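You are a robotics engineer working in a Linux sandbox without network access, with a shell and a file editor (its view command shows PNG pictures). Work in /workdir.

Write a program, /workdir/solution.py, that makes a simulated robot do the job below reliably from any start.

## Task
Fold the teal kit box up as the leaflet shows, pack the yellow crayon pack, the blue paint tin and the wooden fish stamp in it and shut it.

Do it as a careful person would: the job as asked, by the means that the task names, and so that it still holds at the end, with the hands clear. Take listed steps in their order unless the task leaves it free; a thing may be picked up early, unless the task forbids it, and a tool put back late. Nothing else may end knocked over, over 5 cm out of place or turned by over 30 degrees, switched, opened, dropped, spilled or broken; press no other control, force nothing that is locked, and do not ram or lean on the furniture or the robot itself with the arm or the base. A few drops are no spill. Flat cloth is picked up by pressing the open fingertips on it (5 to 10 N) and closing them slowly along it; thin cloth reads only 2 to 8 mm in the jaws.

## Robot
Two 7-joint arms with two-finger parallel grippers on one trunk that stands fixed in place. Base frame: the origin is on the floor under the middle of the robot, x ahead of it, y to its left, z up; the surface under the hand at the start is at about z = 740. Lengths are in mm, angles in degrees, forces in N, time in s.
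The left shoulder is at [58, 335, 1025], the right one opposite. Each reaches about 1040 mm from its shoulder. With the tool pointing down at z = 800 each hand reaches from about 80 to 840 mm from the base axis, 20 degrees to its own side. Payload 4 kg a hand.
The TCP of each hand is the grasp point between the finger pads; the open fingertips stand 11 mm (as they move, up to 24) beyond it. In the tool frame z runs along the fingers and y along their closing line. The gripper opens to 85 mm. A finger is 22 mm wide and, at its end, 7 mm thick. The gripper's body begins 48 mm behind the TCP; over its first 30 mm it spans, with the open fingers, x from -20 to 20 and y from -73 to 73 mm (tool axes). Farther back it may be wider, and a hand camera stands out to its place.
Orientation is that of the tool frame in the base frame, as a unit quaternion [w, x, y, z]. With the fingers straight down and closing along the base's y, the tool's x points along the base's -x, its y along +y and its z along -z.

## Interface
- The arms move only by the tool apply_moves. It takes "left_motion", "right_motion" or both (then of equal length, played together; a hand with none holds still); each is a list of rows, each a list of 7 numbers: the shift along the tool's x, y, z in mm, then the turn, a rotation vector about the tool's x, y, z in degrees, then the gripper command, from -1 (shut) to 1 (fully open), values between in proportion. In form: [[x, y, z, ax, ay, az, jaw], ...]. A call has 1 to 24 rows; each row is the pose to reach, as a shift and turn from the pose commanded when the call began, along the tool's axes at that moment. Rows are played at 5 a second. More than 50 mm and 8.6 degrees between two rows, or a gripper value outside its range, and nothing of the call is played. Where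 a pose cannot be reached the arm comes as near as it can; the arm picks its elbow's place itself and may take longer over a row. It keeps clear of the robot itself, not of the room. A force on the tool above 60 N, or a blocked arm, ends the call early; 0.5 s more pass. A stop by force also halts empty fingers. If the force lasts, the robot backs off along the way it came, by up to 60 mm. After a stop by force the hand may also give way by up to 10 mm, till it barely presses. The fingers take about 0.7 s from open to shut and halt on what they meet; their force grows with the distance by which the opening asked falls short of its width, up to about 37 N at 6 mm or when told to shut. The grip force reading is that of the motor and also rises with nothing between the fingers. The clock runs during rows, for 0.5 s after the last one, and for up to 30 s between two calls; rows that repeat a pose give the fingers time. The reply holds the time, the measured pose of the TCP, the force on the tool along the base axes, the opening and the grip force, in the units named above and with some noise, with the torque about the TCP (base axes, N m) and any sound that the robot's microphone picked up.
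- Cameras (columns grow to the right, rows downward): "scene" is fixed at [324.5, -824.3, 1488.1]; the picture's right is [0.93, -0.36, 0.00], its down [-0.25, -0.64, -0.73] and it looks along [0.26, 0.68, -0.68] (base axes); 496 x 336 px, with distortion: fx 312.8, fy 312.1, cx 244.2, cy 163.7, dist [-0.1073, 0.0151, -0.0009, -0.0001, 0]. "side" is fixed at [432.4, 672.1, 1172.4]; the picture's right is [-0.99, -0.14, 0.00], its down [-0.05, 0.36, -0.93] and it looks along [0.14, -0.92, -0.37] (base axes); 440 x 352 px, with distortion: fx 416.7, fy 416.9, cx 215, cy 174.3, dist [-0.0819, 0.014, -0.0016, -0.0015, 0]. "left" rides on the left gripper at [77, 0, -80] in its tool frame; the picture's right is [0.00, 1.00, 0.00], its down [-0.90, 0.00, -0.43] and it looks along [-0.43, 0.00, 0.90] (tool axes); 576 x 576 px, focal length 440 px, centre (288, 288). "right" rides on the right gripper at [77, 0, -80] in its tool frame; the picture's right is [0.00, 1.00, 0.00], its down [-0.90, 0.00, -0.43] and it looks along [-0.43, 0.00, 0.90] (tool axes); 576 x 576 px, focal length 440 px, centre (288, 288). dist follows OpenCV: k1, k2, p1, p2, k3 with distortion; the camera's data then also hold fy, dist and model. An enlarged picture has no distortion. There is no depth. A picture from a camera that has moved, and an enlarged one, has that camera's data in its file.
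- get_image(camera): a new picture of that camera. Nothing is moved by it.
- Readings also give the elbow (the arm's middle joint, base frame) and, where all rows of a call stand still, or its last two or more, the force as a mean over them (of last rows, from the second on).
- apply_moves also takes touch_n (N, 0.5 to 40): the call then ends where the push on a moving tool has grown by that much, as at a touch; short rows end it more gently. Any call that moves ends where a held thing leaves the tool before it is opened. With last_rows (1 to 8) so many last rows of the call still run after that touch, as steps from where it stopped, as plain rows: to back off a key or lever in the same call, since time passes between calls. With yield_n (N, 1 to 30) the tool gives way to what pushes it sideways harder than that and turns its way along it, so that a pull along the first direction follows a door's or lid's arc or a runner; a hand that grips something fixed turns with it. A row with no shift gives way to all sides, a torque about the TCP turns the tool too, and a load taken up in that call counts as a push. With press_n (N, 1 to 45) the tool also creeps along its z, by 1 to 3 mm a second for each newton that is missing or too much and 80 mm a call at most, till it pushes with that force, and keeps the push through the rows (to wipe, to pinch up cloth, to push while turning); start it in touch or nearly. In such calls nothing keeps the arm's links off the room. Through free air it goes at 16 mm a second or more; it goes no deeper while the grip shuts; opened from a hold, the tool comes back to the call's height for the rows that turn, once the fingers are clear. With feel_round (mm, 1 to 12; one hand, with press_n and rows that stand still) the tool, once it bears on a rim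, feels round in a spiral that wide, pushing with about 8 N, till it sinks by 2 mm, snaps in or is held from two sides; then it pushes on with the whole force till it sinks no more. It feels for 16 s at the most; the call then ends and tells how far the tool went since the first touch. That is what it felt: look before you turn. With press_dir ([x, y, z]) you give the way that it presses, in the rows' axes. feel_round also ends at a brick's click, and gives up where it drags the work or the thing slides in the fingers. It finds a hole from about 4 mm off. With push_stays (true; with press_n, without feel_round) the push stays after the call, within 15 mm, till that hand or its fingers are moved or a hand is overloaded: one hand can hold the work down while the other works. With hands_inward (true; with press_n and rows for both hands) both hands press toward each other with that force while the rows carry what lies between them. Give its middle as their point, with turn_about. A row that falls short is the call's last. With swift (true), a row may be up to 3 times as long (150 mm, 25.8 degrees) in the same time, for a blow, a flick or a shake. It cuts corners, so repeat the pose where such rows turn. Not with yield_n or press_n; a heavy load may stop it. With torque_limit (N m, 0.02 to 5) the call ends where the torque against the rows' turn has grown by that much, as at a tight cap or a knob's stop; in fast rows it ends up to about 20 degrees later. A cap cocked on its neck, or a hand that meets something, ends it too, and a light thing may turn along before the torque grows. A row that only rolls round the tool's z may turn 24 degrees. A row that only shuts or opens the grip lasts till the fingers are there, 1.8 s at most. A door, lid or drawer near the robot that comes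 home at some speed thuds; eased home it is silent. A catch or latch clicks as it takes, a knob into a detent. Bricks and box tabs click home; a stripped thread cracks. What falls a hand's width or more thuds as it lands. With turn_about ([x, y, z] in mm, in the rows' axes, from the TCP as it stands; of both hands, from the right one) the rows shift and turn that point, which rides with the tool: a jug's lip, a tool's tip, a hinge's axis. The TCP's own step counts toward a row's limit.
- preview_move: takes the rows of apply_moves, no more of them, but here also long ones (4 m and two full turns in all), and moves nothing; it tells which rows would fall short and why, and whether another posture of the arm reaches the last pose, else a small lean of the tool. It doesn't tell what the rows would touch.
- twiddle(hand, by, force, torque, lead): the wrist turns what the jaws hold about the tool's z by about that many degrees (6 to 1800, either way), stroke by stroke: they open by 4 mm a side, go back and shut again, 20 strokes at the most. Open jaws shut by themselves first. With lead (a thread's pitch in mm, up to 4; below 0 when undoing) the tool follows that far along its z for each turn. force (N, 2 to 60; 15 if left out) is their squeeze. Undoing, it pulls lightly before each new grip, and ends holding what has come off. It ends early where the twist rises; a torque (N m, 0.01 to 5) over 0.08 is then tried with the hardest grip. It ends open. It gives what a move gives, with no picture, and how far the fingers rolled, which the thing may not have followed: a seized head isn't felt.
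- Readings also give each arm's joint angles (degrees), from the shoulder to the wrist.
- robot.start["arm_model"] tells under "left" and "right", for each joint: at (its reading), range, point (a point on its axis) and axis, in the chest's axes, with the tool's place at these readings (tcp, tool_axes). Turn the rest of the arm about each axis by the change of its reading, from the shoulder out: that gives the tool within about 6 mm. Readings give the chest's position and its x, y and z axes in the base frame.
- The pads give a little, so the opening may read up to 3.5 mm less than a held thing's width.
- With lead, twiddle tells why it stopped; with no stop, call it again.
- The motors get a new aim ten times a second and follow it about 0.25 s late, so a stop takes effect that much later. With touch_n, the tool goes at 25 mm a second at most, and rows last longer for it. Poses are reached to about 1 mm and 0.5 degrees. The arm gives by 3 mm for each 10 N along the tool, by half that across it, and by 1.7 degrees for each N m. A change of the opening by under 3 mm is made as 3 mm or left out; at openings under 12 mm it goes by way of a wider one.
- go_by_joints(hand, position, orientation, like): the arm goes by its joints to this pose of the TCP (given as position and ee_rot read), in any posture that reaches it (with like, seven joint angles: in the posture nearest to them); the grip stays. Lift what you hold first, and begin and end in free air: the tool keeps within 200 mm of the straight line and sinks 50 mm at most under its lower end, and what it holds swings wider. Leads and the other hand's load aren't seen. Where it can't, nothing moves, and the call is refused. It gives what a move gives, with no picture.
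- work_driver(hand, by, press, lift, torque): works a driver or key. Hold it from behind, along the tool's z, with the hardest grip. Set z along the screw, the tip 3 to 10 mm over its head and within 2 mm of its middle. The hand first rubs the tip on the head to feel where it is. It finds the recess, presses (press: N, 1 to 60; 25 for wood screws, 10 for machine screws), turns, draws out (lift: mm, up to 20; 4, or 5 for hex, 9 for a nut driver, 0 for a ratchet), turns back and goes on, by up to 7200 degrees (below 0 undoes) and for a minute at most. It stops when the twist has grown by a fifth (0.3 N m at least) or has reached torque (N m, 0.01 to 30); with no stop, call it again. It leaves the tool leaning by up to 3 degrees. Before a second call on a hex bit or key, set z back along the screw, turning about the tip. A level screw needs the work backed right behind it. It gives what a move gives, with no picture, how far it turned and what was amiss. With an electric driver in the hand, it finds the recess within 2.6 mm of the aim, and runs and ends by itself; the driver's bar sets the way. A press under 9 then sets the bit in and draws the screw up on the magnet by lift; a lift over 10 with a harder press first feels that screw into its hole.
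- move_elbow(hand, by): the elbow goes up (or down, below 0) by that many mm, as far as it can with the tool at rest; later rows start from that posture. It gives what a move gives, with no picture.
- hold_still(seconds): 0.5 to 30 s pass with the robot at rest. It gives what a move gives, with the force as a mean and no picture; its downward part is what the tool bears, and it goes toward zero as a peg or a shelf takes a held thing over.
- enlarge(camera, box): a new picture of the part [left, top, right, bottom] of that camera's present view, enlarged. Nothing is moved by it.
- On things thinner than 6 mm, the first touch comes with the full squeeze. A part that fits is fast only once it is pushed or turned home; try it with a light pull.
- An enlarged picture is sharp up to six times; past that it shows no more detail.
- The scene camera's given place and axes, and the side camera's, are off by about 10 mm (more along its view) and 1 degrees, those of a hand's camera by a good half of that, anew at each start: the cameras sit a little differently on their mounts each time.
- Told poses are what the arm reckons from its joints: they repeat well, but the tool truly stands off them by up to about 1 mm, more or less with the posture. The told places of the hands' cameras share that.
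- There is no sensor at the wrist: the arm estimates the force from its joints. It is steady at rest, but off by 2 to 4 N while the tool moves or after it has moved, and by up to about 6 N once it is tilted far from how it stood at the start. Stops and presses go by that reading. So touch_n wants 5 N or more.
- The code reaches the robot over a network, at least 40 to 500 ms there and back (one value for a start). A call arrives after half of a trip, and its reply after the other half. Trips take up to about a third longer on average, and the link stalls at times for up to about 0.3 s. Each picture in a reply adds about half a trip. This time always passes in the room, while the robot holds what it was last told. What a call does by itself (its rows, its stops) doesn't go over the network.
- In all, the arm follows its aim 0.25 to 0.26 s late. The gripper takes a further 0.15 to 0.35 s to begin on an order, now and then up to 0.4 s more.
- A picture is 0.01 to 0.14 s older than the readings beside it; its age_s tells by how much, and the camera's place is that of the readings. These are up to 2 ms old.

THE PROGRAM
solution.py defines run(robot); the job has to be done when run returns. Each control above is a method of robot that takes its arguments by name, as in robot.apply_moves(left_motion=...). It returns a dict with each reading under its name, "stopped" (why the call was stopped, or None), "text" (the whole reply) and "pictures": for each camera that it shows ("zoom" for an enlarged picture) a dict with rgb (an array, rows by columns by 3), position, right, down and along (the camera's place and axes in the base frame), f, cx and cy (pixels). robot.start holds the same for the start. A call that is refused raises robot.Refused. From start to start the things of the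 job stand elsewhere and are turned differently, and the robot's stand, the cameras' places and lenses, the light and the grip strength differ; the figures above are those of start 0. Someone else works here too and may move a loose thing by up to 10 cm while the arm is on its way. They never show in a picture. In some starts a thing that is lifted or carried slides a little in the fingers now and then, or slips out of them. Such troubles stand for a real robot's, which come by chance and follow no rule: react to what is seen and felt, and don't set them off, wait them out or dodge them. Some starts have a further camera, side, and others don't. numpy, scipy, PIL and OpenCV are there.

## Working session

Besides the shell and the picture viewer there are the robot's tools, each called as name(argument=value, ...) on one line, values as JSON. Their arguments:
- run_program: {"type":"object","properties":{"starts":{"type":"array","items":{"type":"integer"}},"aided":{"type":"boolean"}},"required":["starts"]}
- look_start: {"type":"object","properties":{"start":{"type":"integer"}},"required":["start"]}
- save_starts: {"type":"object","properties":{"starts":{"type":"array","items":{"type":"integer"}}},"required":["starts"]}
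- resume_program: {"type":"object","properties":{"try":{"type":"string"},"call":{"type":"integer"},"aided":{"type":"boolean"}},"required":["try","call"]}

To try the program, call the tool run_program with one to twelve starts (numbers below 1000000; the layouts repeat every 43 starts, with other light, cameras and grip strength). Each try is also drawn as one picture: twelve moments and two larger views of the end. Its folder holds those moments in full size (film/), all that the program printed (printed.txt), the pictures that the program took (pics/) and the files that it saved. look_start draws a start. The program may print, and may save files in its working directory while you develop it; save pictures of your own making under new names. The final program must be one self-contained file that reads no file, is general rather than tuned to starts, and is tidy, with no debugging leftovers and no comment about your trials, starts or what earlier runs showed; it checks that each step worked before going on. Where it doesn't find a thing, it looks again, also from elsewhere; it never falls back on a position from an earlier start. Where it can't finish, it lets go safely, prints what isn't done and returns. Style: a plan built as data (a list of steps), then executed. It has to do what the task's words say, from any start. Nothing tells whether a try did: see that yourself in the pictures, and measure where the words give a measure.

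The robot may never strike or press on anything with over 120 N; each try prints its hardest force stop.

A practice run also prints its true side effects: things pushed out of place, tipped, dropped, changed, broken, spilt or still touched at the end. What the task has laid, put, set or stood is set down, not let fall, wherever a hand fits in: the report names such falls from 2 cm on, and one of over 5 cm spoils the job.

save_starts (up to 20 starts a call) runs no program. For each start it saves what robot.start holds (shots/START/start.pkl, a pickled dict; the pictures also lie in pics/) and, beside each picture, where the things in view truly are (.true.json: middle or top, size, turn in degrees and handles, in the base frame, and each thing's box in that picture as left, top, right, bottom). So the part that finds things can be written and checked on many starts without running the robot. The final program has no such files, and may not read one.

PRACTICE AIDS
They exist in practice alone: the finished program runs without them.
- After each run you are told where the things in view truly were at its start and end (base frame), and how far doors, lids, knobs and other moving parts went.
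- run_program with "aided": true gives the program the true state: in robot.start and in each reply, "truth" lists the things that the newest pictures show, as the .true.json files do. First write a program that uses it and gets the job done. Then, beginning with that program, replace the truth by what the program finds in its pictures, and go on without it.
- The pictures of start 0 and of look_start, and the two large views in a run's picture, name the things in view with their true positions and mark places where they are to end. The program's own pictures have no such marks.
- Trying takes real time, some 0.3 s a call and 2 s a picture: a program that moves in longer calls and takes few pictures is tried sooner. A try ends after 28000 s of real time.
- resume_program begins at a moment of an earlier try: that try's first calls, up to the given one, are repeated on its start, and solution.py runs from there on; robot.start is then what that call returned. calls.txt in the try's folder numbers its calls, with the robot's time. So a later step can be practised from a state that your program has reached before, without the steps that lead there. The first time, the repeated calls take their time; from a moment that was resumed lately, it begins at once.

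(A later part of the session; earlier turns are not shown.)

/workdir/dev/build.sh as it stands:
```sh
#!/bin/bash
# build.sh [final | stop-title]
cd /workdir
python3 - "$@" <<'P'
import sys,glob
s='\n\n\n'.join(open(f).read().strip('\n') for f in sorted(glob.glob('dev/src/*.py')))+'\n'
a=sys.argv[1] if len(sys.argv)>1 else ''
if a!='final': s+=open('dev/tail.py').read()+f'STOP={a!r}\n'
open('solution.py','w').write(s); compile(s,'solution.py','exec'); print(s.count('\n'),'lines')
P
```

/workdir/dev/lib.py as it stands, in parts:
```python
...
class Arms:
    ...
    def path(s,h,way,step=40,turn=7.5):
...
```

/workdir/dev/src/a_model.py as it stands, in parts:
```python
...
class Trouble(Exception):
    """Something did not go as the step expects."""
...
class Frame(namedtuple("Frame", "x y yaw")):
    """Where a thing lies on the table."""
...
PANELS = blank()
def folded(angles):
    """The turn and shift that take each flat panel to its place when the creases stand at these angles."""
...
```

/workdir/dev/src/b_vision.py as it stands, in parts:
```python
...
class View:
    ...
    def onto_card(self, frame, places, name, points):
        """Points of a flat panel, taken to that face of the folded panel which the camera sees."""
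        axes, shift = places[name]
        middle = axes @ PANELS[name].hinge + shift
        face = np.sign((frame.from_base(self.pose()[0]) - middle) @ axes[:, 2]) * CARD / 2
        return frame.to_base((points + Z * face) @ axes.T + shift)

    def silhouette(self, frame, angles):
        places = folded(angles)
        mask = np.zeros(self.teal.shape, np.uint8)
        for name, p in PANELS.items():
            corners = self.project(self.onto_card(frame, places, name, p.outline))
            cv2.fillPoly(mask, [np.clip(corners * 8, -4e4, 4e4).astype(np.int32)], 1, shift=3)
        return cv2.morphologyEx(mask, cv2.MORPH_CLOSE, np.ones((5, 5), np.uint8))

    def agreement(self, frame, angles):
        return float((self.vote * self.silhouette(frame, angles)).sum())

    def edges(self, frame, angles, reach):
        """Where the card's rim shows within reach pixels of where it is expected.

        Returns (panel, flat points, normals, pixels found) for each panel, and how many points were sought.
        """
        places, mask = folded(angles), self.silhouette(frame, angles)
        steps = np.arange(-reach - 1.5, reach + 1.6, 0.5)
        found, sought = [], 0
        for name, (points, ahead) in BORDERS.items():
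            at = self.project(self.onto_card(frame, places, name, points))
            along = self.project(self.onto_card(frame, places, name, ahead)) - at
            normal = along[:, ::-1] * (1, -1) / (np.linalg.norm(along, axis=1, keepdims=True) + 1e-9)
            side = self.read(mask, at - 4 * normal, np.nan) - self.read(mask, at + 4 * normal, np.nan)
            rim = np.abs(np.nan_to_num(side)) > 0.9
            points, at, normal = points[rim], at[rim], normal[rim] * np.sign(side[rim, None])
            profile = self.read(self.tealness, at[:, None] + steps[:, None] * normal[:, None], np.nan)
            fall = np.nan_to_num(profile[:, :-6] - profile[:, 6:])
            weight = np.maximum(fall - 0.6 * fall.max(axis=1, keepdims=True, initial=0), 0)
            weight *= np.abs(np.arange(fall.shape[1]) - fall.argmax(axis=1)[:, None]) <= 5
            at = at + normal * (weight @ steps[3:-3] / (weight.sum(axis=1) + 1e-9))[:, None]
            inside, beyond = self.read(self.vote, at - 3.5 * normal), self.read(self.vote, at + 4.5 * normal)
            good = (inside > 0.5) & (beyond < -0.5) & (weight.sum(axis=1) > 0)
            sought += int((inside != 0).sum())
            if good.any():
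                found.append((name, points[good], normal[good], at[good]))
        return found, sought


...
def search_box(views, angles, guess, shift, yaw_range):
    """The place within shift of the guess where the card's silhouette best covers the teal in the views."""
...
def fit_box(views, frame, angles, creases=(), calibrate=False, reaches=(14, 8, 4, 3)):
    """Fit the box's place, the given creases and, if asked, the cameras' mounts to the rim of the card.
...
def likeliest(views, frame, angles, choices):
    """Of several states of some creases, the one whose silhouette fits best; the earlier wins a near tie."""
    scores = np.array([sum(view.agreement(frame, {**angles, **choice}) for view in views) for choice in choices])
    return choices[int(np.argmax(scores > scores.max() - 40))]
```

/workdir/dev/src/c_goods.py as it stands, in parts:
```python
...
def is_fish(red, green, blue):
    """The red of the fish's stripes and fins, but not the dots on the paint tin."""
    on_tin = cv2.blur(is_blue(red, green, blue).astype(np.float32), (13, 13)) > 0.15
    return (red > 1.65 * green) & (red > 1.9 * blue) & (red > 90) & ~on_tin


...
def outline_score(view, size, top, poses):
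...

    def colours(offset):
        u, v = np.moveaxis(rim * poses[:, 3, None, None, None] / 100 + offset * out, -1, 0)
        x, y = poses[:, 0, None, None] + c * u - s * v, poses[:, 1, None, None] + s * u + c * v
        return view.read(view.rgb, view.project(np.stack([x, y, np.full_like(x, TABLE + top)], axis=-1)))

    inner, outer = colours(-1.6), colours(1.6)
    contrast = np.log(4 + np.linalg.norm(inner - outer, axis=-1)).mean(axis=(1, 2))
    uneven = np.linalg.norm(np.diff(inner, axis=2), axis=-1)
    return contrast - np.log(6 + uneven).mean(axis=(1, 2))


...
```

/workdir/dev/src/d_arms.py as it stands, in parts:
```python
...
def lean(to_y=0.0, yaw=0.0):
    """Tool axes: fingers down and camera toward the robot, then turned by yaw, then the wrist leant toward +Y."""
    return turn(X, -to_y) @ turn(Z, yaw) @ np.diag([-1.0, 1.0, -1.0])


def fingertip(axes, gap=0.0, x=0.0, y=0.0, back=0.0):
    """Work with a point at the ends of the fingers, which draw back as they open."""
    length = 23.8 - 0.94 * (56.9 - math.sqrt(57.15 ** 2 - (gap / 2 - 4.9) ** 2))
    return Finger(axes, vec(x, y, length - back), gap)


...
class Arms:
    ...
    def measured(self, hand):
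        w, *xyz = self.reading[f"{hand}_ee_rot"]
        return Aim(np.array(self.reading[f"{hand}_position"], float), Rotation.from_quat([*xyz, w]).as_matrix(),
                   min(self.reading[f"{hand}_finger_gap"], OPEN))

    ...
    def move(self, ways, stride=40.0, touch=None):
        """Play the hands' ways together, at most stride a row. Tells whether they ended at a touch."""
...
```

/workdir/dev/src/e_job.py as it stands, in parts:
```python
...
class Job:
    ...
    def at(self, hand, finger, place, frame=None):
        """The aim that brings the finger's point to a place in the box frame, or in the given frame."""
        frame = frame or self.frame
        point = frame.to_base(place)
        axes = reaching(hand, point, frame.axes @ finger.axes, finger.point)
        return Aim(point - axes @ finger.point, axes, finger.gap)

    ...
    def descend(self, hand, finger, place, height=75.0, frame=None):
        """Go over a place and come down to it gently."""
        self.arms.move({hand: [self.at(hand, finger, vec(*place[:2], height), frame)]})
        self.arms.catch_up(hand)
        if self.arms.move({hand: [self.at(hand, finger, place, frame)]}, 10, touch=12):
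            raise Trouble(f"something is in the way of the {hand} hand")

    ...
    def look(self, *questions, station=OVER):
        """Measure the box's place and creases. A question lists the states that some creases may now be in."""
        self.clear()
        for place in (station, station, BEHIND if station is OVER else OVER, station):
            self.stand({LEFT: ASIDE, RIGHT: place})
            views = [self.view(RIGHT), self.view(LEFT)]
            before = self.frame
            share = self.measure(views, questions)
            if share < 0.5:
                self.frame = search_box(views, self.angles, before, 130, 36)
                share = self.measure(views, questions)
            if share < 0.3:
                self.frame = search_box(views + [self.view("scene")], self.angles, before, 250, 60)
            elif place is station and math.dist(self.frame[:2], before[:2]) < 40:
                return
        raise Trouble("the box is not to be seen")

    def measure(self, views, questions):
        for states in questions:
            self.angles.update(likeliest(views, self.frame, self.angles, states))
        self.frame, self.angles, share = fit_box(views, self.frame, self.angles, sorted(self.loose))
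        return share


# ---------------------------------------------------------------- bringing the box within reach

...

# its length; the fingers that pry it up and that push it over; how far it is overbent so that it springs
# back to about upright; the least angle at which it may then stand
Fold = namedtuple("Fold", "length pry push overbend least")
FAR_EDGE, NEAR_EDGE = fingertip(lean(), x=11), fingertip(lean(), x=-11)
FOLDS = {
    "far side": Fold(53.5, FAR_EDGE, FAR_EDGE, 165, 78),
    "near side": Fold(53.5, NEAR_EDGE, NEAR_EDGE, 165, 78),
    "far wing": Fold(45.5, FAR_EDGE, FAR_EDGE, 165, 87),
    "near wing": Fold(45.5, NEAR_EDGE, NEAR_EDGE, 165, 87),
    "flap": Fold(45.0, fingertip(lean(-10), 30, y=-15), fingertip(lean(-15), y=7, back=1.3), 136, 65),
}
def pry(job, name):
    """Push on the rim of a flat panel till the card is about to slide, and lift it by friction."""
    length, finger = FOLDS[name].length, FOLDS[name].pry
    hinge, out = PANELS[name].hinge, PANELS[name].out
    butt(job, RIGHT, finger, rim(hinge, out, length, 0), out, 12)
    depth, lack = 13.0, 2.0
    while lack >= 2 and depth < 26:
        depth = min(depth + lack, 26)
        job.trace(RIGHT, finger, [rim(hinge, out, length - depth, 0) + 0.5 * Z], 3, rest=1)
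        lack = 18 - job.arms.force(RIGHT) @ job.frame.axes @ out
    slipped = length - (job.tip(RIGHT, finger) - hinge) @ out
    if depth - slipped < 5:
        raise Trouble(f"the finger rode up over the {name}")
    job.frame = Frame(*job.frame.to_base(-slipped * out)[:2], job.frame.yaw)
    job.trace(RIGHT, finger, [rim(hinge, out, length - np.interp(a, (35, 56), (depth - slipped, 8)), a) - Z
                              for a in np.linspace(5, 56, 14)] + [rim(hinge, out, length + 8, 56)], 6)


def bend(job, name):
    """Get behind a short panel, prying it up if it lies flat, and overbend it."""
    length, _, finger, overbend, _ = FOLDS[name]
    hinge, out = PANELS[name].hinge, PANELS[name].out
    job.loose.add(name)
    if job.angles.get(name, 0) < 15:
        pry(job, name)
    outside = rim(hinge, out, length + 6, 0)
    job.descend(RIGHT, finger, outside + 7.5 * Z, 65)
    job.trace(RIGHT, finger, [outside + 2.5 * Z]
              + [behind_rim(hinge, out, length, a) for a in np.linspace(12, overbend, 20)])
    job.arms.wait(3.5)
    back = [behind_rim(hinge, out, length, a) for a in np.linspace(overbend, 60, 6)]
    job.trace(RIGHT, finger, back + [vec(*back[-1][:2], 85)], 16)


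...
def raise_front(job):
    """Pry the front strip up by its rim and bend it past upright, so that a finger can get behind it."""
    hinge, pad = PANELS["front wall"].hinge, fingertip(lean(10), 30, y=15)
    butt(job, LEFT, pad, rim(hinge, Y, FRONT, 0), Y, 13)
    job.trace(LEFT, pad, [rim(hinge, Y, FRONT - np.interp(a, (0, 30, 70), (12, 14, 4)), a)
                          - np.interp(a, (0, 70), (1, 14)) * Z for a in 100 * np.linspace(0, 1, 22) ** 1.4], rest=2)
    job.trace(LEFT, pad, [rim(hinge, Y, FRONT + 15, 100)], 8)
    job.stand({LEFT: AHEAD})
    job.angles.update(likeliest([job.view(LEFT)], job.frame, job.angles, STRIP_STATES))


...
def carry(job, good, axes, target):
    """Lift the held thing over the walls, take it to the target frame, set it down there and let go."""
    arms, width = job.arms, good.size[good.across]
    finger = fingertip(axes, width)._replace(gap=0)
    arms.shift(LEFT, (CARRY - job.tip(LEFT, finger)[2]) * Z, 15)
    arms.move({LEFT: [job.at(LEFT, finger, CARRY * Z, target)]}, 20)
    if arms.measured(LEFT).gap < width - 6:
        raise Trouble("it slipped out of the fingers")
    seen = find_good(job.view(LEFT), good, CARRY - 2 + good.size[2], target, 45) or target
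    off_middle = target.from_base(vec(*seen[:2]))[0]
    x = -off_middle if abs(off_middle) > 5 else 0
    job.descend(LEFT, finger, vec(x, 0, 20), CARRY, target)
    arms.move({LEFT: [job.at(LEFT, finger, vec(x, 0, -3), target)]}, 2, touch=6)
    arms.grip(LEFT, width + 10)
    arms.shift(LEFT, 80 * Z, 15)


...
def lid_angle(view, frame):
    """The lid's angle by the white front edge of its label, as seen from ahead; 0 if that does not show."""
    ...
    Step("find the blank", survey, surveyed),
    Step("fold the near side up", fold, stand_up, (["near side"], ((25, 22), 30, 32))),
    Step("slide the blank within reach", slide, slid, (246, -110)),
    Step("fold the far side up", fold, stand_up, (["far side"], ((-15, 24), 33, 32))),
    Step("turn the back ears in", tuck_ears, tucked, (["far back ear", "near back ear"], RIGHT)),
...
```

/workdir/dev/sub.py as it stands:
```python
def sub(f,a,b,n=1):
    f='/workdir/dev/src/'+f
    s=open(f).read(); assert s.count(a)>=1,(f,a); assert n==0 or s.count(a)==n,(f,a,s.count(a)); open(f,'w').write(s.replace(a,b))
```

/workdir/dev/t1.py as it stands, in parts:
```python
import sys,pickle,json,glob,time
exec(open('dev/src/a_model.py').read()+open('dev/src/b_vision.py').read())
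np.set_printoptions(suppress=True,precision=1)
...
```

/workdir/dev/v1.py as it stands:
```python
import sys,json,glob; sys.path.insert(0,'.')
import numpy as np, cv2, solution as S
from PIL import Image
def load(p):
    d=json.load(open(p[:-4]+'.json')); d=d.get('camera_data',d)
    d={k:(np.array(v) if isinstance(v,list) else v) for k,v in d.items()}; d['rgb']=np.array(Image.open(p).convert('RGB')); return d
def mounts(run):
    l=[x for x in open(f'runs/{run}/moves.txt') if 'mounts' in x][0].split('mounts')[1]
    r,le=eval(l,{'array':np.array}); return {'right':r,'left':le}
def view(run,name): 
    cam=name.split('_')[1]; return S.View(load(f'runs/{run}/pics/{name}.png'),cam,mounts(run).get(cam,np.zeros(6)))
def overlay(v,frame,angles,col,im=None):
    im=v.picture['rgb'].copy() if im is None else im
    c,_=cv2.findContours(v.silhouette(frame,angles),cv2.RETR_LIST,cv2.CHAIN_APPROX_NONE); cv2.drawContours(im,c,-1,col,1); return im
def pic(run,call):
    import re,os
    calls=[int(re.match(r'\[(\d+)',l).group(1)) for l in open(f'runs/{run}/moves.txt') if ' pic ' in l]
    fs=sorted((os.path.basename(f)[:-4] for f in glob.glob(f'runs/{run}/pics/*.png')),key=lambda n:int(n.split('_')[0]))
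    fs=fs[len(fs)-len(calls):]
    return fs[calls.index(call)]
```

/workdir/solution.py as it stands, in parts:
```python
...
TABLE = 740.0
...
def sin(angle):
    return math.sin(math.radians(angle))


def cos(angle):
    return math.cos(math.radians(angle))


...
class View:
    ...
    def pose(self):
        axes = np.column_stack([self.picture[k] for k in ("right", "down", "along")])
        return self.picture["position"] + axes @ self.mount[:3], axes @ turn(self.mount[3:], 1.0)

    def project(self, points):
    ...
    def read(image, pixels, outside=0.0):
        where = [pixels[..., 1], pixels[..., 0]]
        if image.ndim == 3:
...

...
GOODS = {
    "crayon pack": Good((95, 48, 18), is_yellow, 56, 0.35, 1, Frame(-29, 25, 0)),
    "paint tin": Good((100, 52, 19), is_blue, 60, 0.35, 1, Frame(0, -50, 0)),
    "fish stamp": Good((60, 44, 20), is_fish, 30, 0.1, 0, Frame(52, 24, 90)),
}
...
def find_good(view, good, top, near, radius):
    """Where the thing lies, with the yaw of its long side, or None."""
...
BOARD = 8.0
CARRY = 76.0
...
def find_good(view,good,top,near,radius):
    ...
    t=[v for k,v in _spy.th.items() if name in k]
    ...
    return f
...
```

View /workdir/dev/m.png

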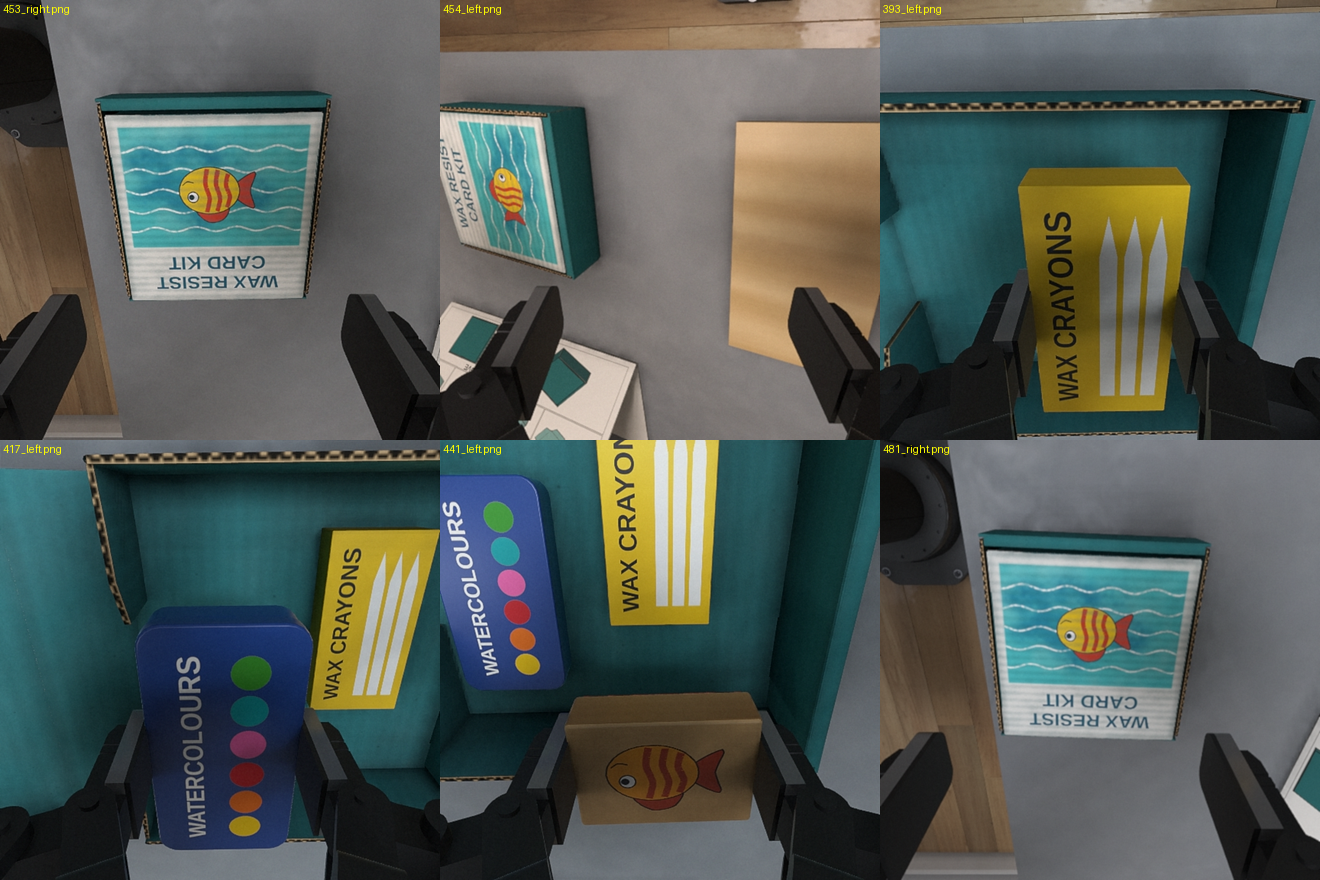

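```bash
cd /workdir; cat > dev/g3.py <<'E'
import sys; sys.path.insert(0,'dev')
from v1 import *
import re
from solution import *
def score_both(view, size, top, poses):
    c, s = np.cos(np.radians(poses[:, 2]))[:, None, None], np.sin(np.radians(poses[:, 2]))[:, None, None]
    out = np.array([(1, 0), (0, 1), (-1, 0), (0, -1)])[:, None, :]
    half = np.array(size[:2]) / 2
    rim = (out + np.linspace(-0.75, 0.75, 7)[None, :, None] * out[..., ::-1]) * half
    def places(offset):
        u, v = np.moveaxis(rim * poses[:, 3, None, None, None] / 100 + offset * out, -1, 0)
        return np.stack([poses[:, 0, None, None] + c * u - s * v, poses[:, 1, None, None] + s * u + c * v, np.full_like(u, TABLE + top)], axis=-1)
    a,b=places(-1.6),places(1.6)
    facing=((view.pose()[0]-a)*(b-a)).sum(axis=-1,keepdims=True)>0
    drop=facing*size[2]*Z
    col=lambda p:view.read(view.rgb,view.project(p))
    inner=col(a)
    c1=np.log(4+np.linalg.norm(inner-col(b),axis=-1)); c2=np.log(4+np.linalg.norm(col(a-drop)-col(b-drop),axis=-1))
    uneven = np.linalg.norm(np.diff(inner, axis=2), axis=-1)
    return (W*c2+(1-W)*c1).mean(axis=(1,2)) - np.log(6 + uneven).mean(axis=(1, 2))
cases=[]
for r in sorted(glob.glob('runs/058_*')):
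    r=r[5:]; L=open(f'runs/{r}/moves.txt').read().split('\n')
    for i,l in enumerate(L):
        if ' pic ' in l and L[i+1].startswith('   find') and 'err' in L[i+1]:
            m=re.match(r'   find (\w+ \w+) \[(.*?)\] err \[(.*?)\] z(.*)',L[i+1]); n=m.group(1); f=np.array(m.group(2).split(),float)-np.array(m.group(3).split(),float)
            kind='hand' if 'carry:' in l else 'seek' if 'seek' in l else 'close'
            g=GOODS[n]; cases.append((kind,n,view(r,pic(r,int(re.match(r'\[(\d+)',l).group(1)))),f,(CARRY-2 if kind=='hand' else BOARD)+g.size[2],float(m.group(4))-740+g.size[2]/2))
S.outline_score=score_both
for W in (0,0.5,0.7):
    res={}
    for kind,n,v,f,top,tt in cases:
        p=S.find_good(v,GOODS[n],top,f,45)
        res.setdefault((kind,n),[]).append(None if p is None else round(float(np.hypot(p.x-f[0],p.y-f[1]))))
    print(W)
    for k in sorted(res): print('  ',k,res[k])
E
python3 dev/g3.py
```

```text
Traceback (most recent call last):
  File "/workdir/dev/g3.py", line 33, in <module>
    p=S.find_good(v,GOODS[n],top,f,45)
  File "/workdir/solution.py", line 1227, in find_good
    t=[v for k,v in _spy.th.items() if name in k]
                    ^^^^
NameError: name '_spy' is not defined. Did you mean: '_Spy'?
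```

```bash
cd /workdir; dev/build.sh final; python3 dev/g3.py
```

```text
1169 lines
0
   ('close', 'crayon pack') [2, 2, 1, 1, 2, 0, 1]
   ('close', 'fish stamp') [3, 5, 3, 1, 1, 4, 3]
   ('close', 'paint tin') [3, 3, 2, 1, 0, 3, 1, 2]
   ('hand', 'crayon pack') [6, 9, 3, 3, 2, 7, 5]
   ('hand', 'fish stamp') [4]
   ('hand', 'paint tin') [4, 12, 1, 5, 4, 4, 2]
   ('seek', 'crayon pack') [2, 1, 1, 2, 1, 2, 1]
   ('seek', 'fish stamp') [3, 1, 2, 2, 3, 2, 2]
   ('seek', 'paint tin') [3, 1, 1, 2, 1, 2, 2, 1]
0.5
   ('close', 'crayon pack') [2, 2, 1, 0, 2, 1, 1]
   ('close', 'fish stamp') [3, 5, 2, 2, 1, 2, 3]
   ('close', 'paint tin') [3, 2, 1, 1, 0, 3, 1, 2]
   ('hand', 'crayon pack') [3, 7, 0, 1, 2, 4, 2]
   ('hand', 'fish stamp') [3]
   ('hand', 'paint tin') [3, 11, 7, 5, 3, 4, 2]
   ('seek', 'crayon pack') [1, 1, 1, 2, 1, 3, 1]
   ('seek', 'fish stamp') [2, 2, 2, 3, 3, 2, 2]
   ('seek', 'paint tin') [3, 1, 1, 2, 1, 1, 2, 1]
0.7
   ('close', 'crayon pack') [2, 2, 1, 0, 2, 0, 2]
   ('close', 'fish stamp') [3, 3, 2, 1, 1, 2, 3]
   ('close', 'paint tin') [3, 2, 1, 1, 1, 3, 1, 1]
   ('hand', 'crayon pack') [3, 6, 0, 1, 2, 4, 2]
   ('hand', 'fish stamp') [3]
   ('hand', 'paint tin') [3, 12, 7, 5, 3, 4, 2]
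   ('seek', 'crayon pack') [1, 1, 1, 2, 0, 3, 1]
   ('seek', 'fish stamp') [2, 1, 3, 2, 3, 2, 2]
   ('seek', 'paint tin') [3, 1, 1, 2, 1, 1, 2, 2]
```

```bash
cd /workdir/dev; python3 - <<'E'
from sub import sub
sub('b_vision.py','''    def agreement(self, frame, angles):''','''    def label(self, frame, angles):
        """The pixels at the printed outer face of the lid, if that is turned to the camera."""
        places, mask = folded(angles), np.zeros(self.teal.shape, np.uint8)
        corners = self.onto_card(frame, places, "lid", PANELS["lid"].outline)
        if (self.pose()[0] - corners[0]) @ frame.axes @ places["lid"][0][:, 2] < 0:
            cv2.fillPoly(mask, [np.clip(self.project(corners), -4e3, 4e3).astype(np.int32)], 1)
        return cv2.dilate(mask, np.ones((13, 13), np.uint8))

    def agreement(self, frame, angles):''')
sub('b_vision.py','''        places, mask = folded(angles), self.silhouette(frame, angles)
        steps''','''        places, mask, label = folded(angles), self.silhouette(frame, angles), self.label(frame, angles)
        steps''')
sub('b_vision.py','''            rim = np.abs(np.nan_to_num(side)) > 0.9
''','''            rim = (np.abs(np.nan_to_num(side)) > 0.9) & (self.read(label, at) == 0)
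''')
sub('c_goods.py','(red > 90) & ~on_tin','(red > 60) & ~on_tin')
sub('c_goods.py','''    def colours(offset):
        u, v = np.moveaxis(rim * poses[:, 3, None, None, None] / 100 + offset * out, -1, 0)
        x, y = poses[:, 0, None, None] + c * u - s * v, poses[:, 1, None, None] + s * u + c * v
        return view.read(view.rgb, view.project(np.stack([x, y, np.full_like(x, TABLE + top)], axis=-1)))

    inner, outer = colours(-1.6), colours(1.6)
    contrast = np.log(4 + np.linalg.norm(inner - outer, axis=-1)).mean(axis=(1, 2))
    uneven = np.linalg.norm(np.diff(inner, axis=2), axis=-1)
    return contrast - np.log(6 + uneven).mean(axis=(1, 2))
''','''    def points(offset):
        u, v = np.moveaxis(rim * poses[:, 3, None, None, None] / 100 + offset * out, -1, 0)
        x, y = poses[:, 0, None, None] + c * u - s * v, poses[:, 1, None, None] + s * u + c * v
        return np.stack([x, y, np.full_like(x, TABLE + top)], axis=-1)

    def contrast(here, there, floor):
        step = view.read(view.rgb, view.project(here)) - view.read(view.rgb, view.project(there))
        return np.log(floor + np.linalg.norm(step, axis=-1)).mean(axis=(1, 2))

    inner, outer = points(-1.6), points(1.6)
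    shown_side = (((view.pose()[0] - inner) * (outer - inner)).sum(axis=-1, keepdims=True) > 0) * size[2] * Z
    return (0.4 * contrast(inner, outer, 4) + 0.6 * contrast(inner - shown_side, outer - shown_side, 4)
            - contrast(inner[:, :, 1:], inner[:, :, :-1], 6))
''')
sub('e_job.py','''        if self.arms.move({hand: [self.at(hand, finger, place, frame)]}, 10, touch=12):
''','''        aim = self.at(hand, finger, place, frame)
        if self.arms.move({hand: [aim]}, 10, touch=12) or self.arms.measured(hand).place[2] > aim.place[2] + 5:
''')
sub('e_job.py','''            before = self.frame
            share = self.measure(views, questions)
            if share < 0.5:
                self.frame = search_box(views, self.angles, before, 130, 36)
                share = self.measure(views, questions)
            if share < 0.3:
                self.frame = search_box(views + [self.view("scene")], self.angles, before, 250, 60)
            elif place is station and math.dist(self.frame[:2], before[:2]) < 40:
                return
        raise Trouble("the box is not to be seen")

    def measure(self, views, questions):
        for states in questions:
            self.angles.update(likeliest(views, self.frame, self.angles, states))
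        self.frame, self.angles, share = fit_box(views, self.frame, self.angles, sorted(self.loose))
        return share
''','''            before = self.frame
            fits = [self.measure(views, before, questions)]
            if fits[0][2] < 0.5:
                fits.append(self.measure(views, search_box(views, self.angles, before, 130, 36), questions))
            frame, angles, share = max(fits, key=lambda fit: fit[2])
            if share < 0.3:
                self.frame = search_box(views + [self.view("scene")], self.angles, before, 250, 36)
                continue
            self.frame, self.angles = frame, angles
            if place is station and math.dist(frame[:2], before[:2]) < 40:
                return
        raise Trouble("the box is not to be seen")

    def measure(self, views, frame, questions):
        angles = dict(self.angles)
        for states in questions:
            angles.update(likeliest(views, frame, angles, states))
        return fit_box(views, frame, angles, sorted(self.loose))
''')
sub('e_job.py','abs(off_middle) > 5','abs(off_middle) > 12')
sub('e_job.py','fingertip(lean(10), 30, y=15)','fingertip(lean(10), 46, y=23)')
sub('e_job.py','((25, 22), 30, 32)','((25, 22), 30, 29)')
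sub('e_job.py','((-15, 24), 33, 32)','((-15, 24), 33, 29)')
sub('e_job.py','''# its length; the fingers that pry it up and that push it over; how far it is overbent so that it springs
# back to about upright; the least angle at which it may then stand
Fold = namedtuple("Fold", "length pry push overbend least")''','''# its length; the finger that pries it up, with its force; the finger that pushes it over; how far it is
# overbent so that it springs back to about upright; the least angle at which it may then stand
Fold = namedtuple("Fold", "length pry force push overbend least")''')
sub('e_job.py','Fold(53.5, FAR_EDGE, ','Fold(53.5, FAR_EDGE, 17, ')
sub('e_job.py','Fold(53.5, NEAR_EDGE, ','Fold(53.5, NEAR_EDGE, 17, ')
sub('e_job.py','Fold(45.5, FAR_EDGE, ','Fold(45.5, FAR_EDGE, 20, ')
sub('e_job.py','Fold(45.5, NEAR_EDGE, ','Fold(45.5, NEAR_EDGE, 20, ')
sub('e_job.py','y=-15), fingertip','y=-15), 19, fingertip')
sub('e_job.py','''    length, finger = FOLDS[name].length, FOLDS[name].pry
''','''    length, finger, force = FOLDS[name][:3]
''')
sub('e_job.py','''out, 12)
    depth, lack = 13.0, 2.0''','''out, 0.6 * force)
    depth, lack = 0.65 * force, 2.0''')
sub('e_job.py','lack = 18 - job','lack = force - job')
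sub('e_job.py','length, _, finger, overbend, _ = FOLDS[name]','length, _, _, finger, overbend, _ = FOLDS[name]')
E
./build.sh final; cd ..; sed -i 's/^S.outline_score=score_both//; s/for W in (0,0.5,0.7)/for W in (0,)/' dev/g3.py; python3 dev/g3.py; python3 - <<'E'
import sys; sys.path.insert(0,'dev')
from v1 import *
import re,pickle
for r in sorted(glob.glob('runs/058_*')):
    r=r[5:]
    calls=[int(re.match(r'\[(\d+)',l).group(1)) for l in open(f'runs/{r}/moves.txt') if ' pic ' in l and 'is_shut' in l]
    if not calls: continue
    st=[v[1] for v in pickle.load(open(f'runs/{r}/job.pkl','rb')).values() if 'fish' in v[0]][0]
    vs=[view(r,pic(r,c)) for c in calls[:2]]
    a={**st['angles'],'back wall':88,'lid':92,'flap':88}
    f,a,sh=S.fit_box(vs,S.Frame(*st['frame']),a,['back wall','lid'])
    print(r,np.round(f,1),round(sh,2),round(a['back wall']),round(a['lid']),S.lid_angle(vs[1],f))
E
grep 'front ears' runs/058_start{4,17,21}/steps.txt | cut -c1-80
```

```text
1184 lines
0
   ('close', 'crayon pack') [2, 2, 1, 0, 2, 0, 1]
   ('close', 'fish stamp') [3, 3, 2, 1, 1, 2, 3]
   ('close', 'paint tin') [3, 2, 1, 1, 0, 3, 1, 2]
   ('hand', 'crayon pack') [3, 6, 0, 2, 2, 4, 2]
   ('hand', 'fish stamp') [3]
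   ('hand', 'paint tin') [3, 12, 7, 5, 3, 4, 2]
   ('seek', 'crayon pack') [2, 1, 1, 2, 0, 2, 1]
   ('seek', 'fish stamp') [2, 2, 3, 3, 3, 2, 2]
   ('seek', 'paint tin') [3, 1, 1, 2, 1, 1, 2, 1]
058_start17 [ 498.7 -110.6    1.7] 0.75 88 92 90.25
058_start21 [ 521.6 -113.2   -2.6] 0.83 88 92 90.25
058_start26 [ 491.1 -109.1   -1.3] 0.82 88 92 90.25
058_start30 [ 520.4 -113.2   -3. ] 0.81 88 92 91.0
058_start38 [ 495.3 -108.1    1.1] 0.94 88 92 89.25
058_start40 [ 520.5 -108.9   -1. ] 0.79 88 92 91.0
058_start5 [ 488.4 -108.3   -1.6] 0.81 88 92 89.5
runs/058_start4/steps.txt:[127] t=314 turn the front ears in x1 ok | share 0.79 
runs/058_start17/steps.txt:[127] t=275 turn the front ears in x1 ok | share 0.77
runs/058_start21/steps.txt:[133] t=315 turn the front ears in x1 ok | share 0.79
```

```bash
cd /workdir; dev/build.sh ""
```

```text
1272 lines
```

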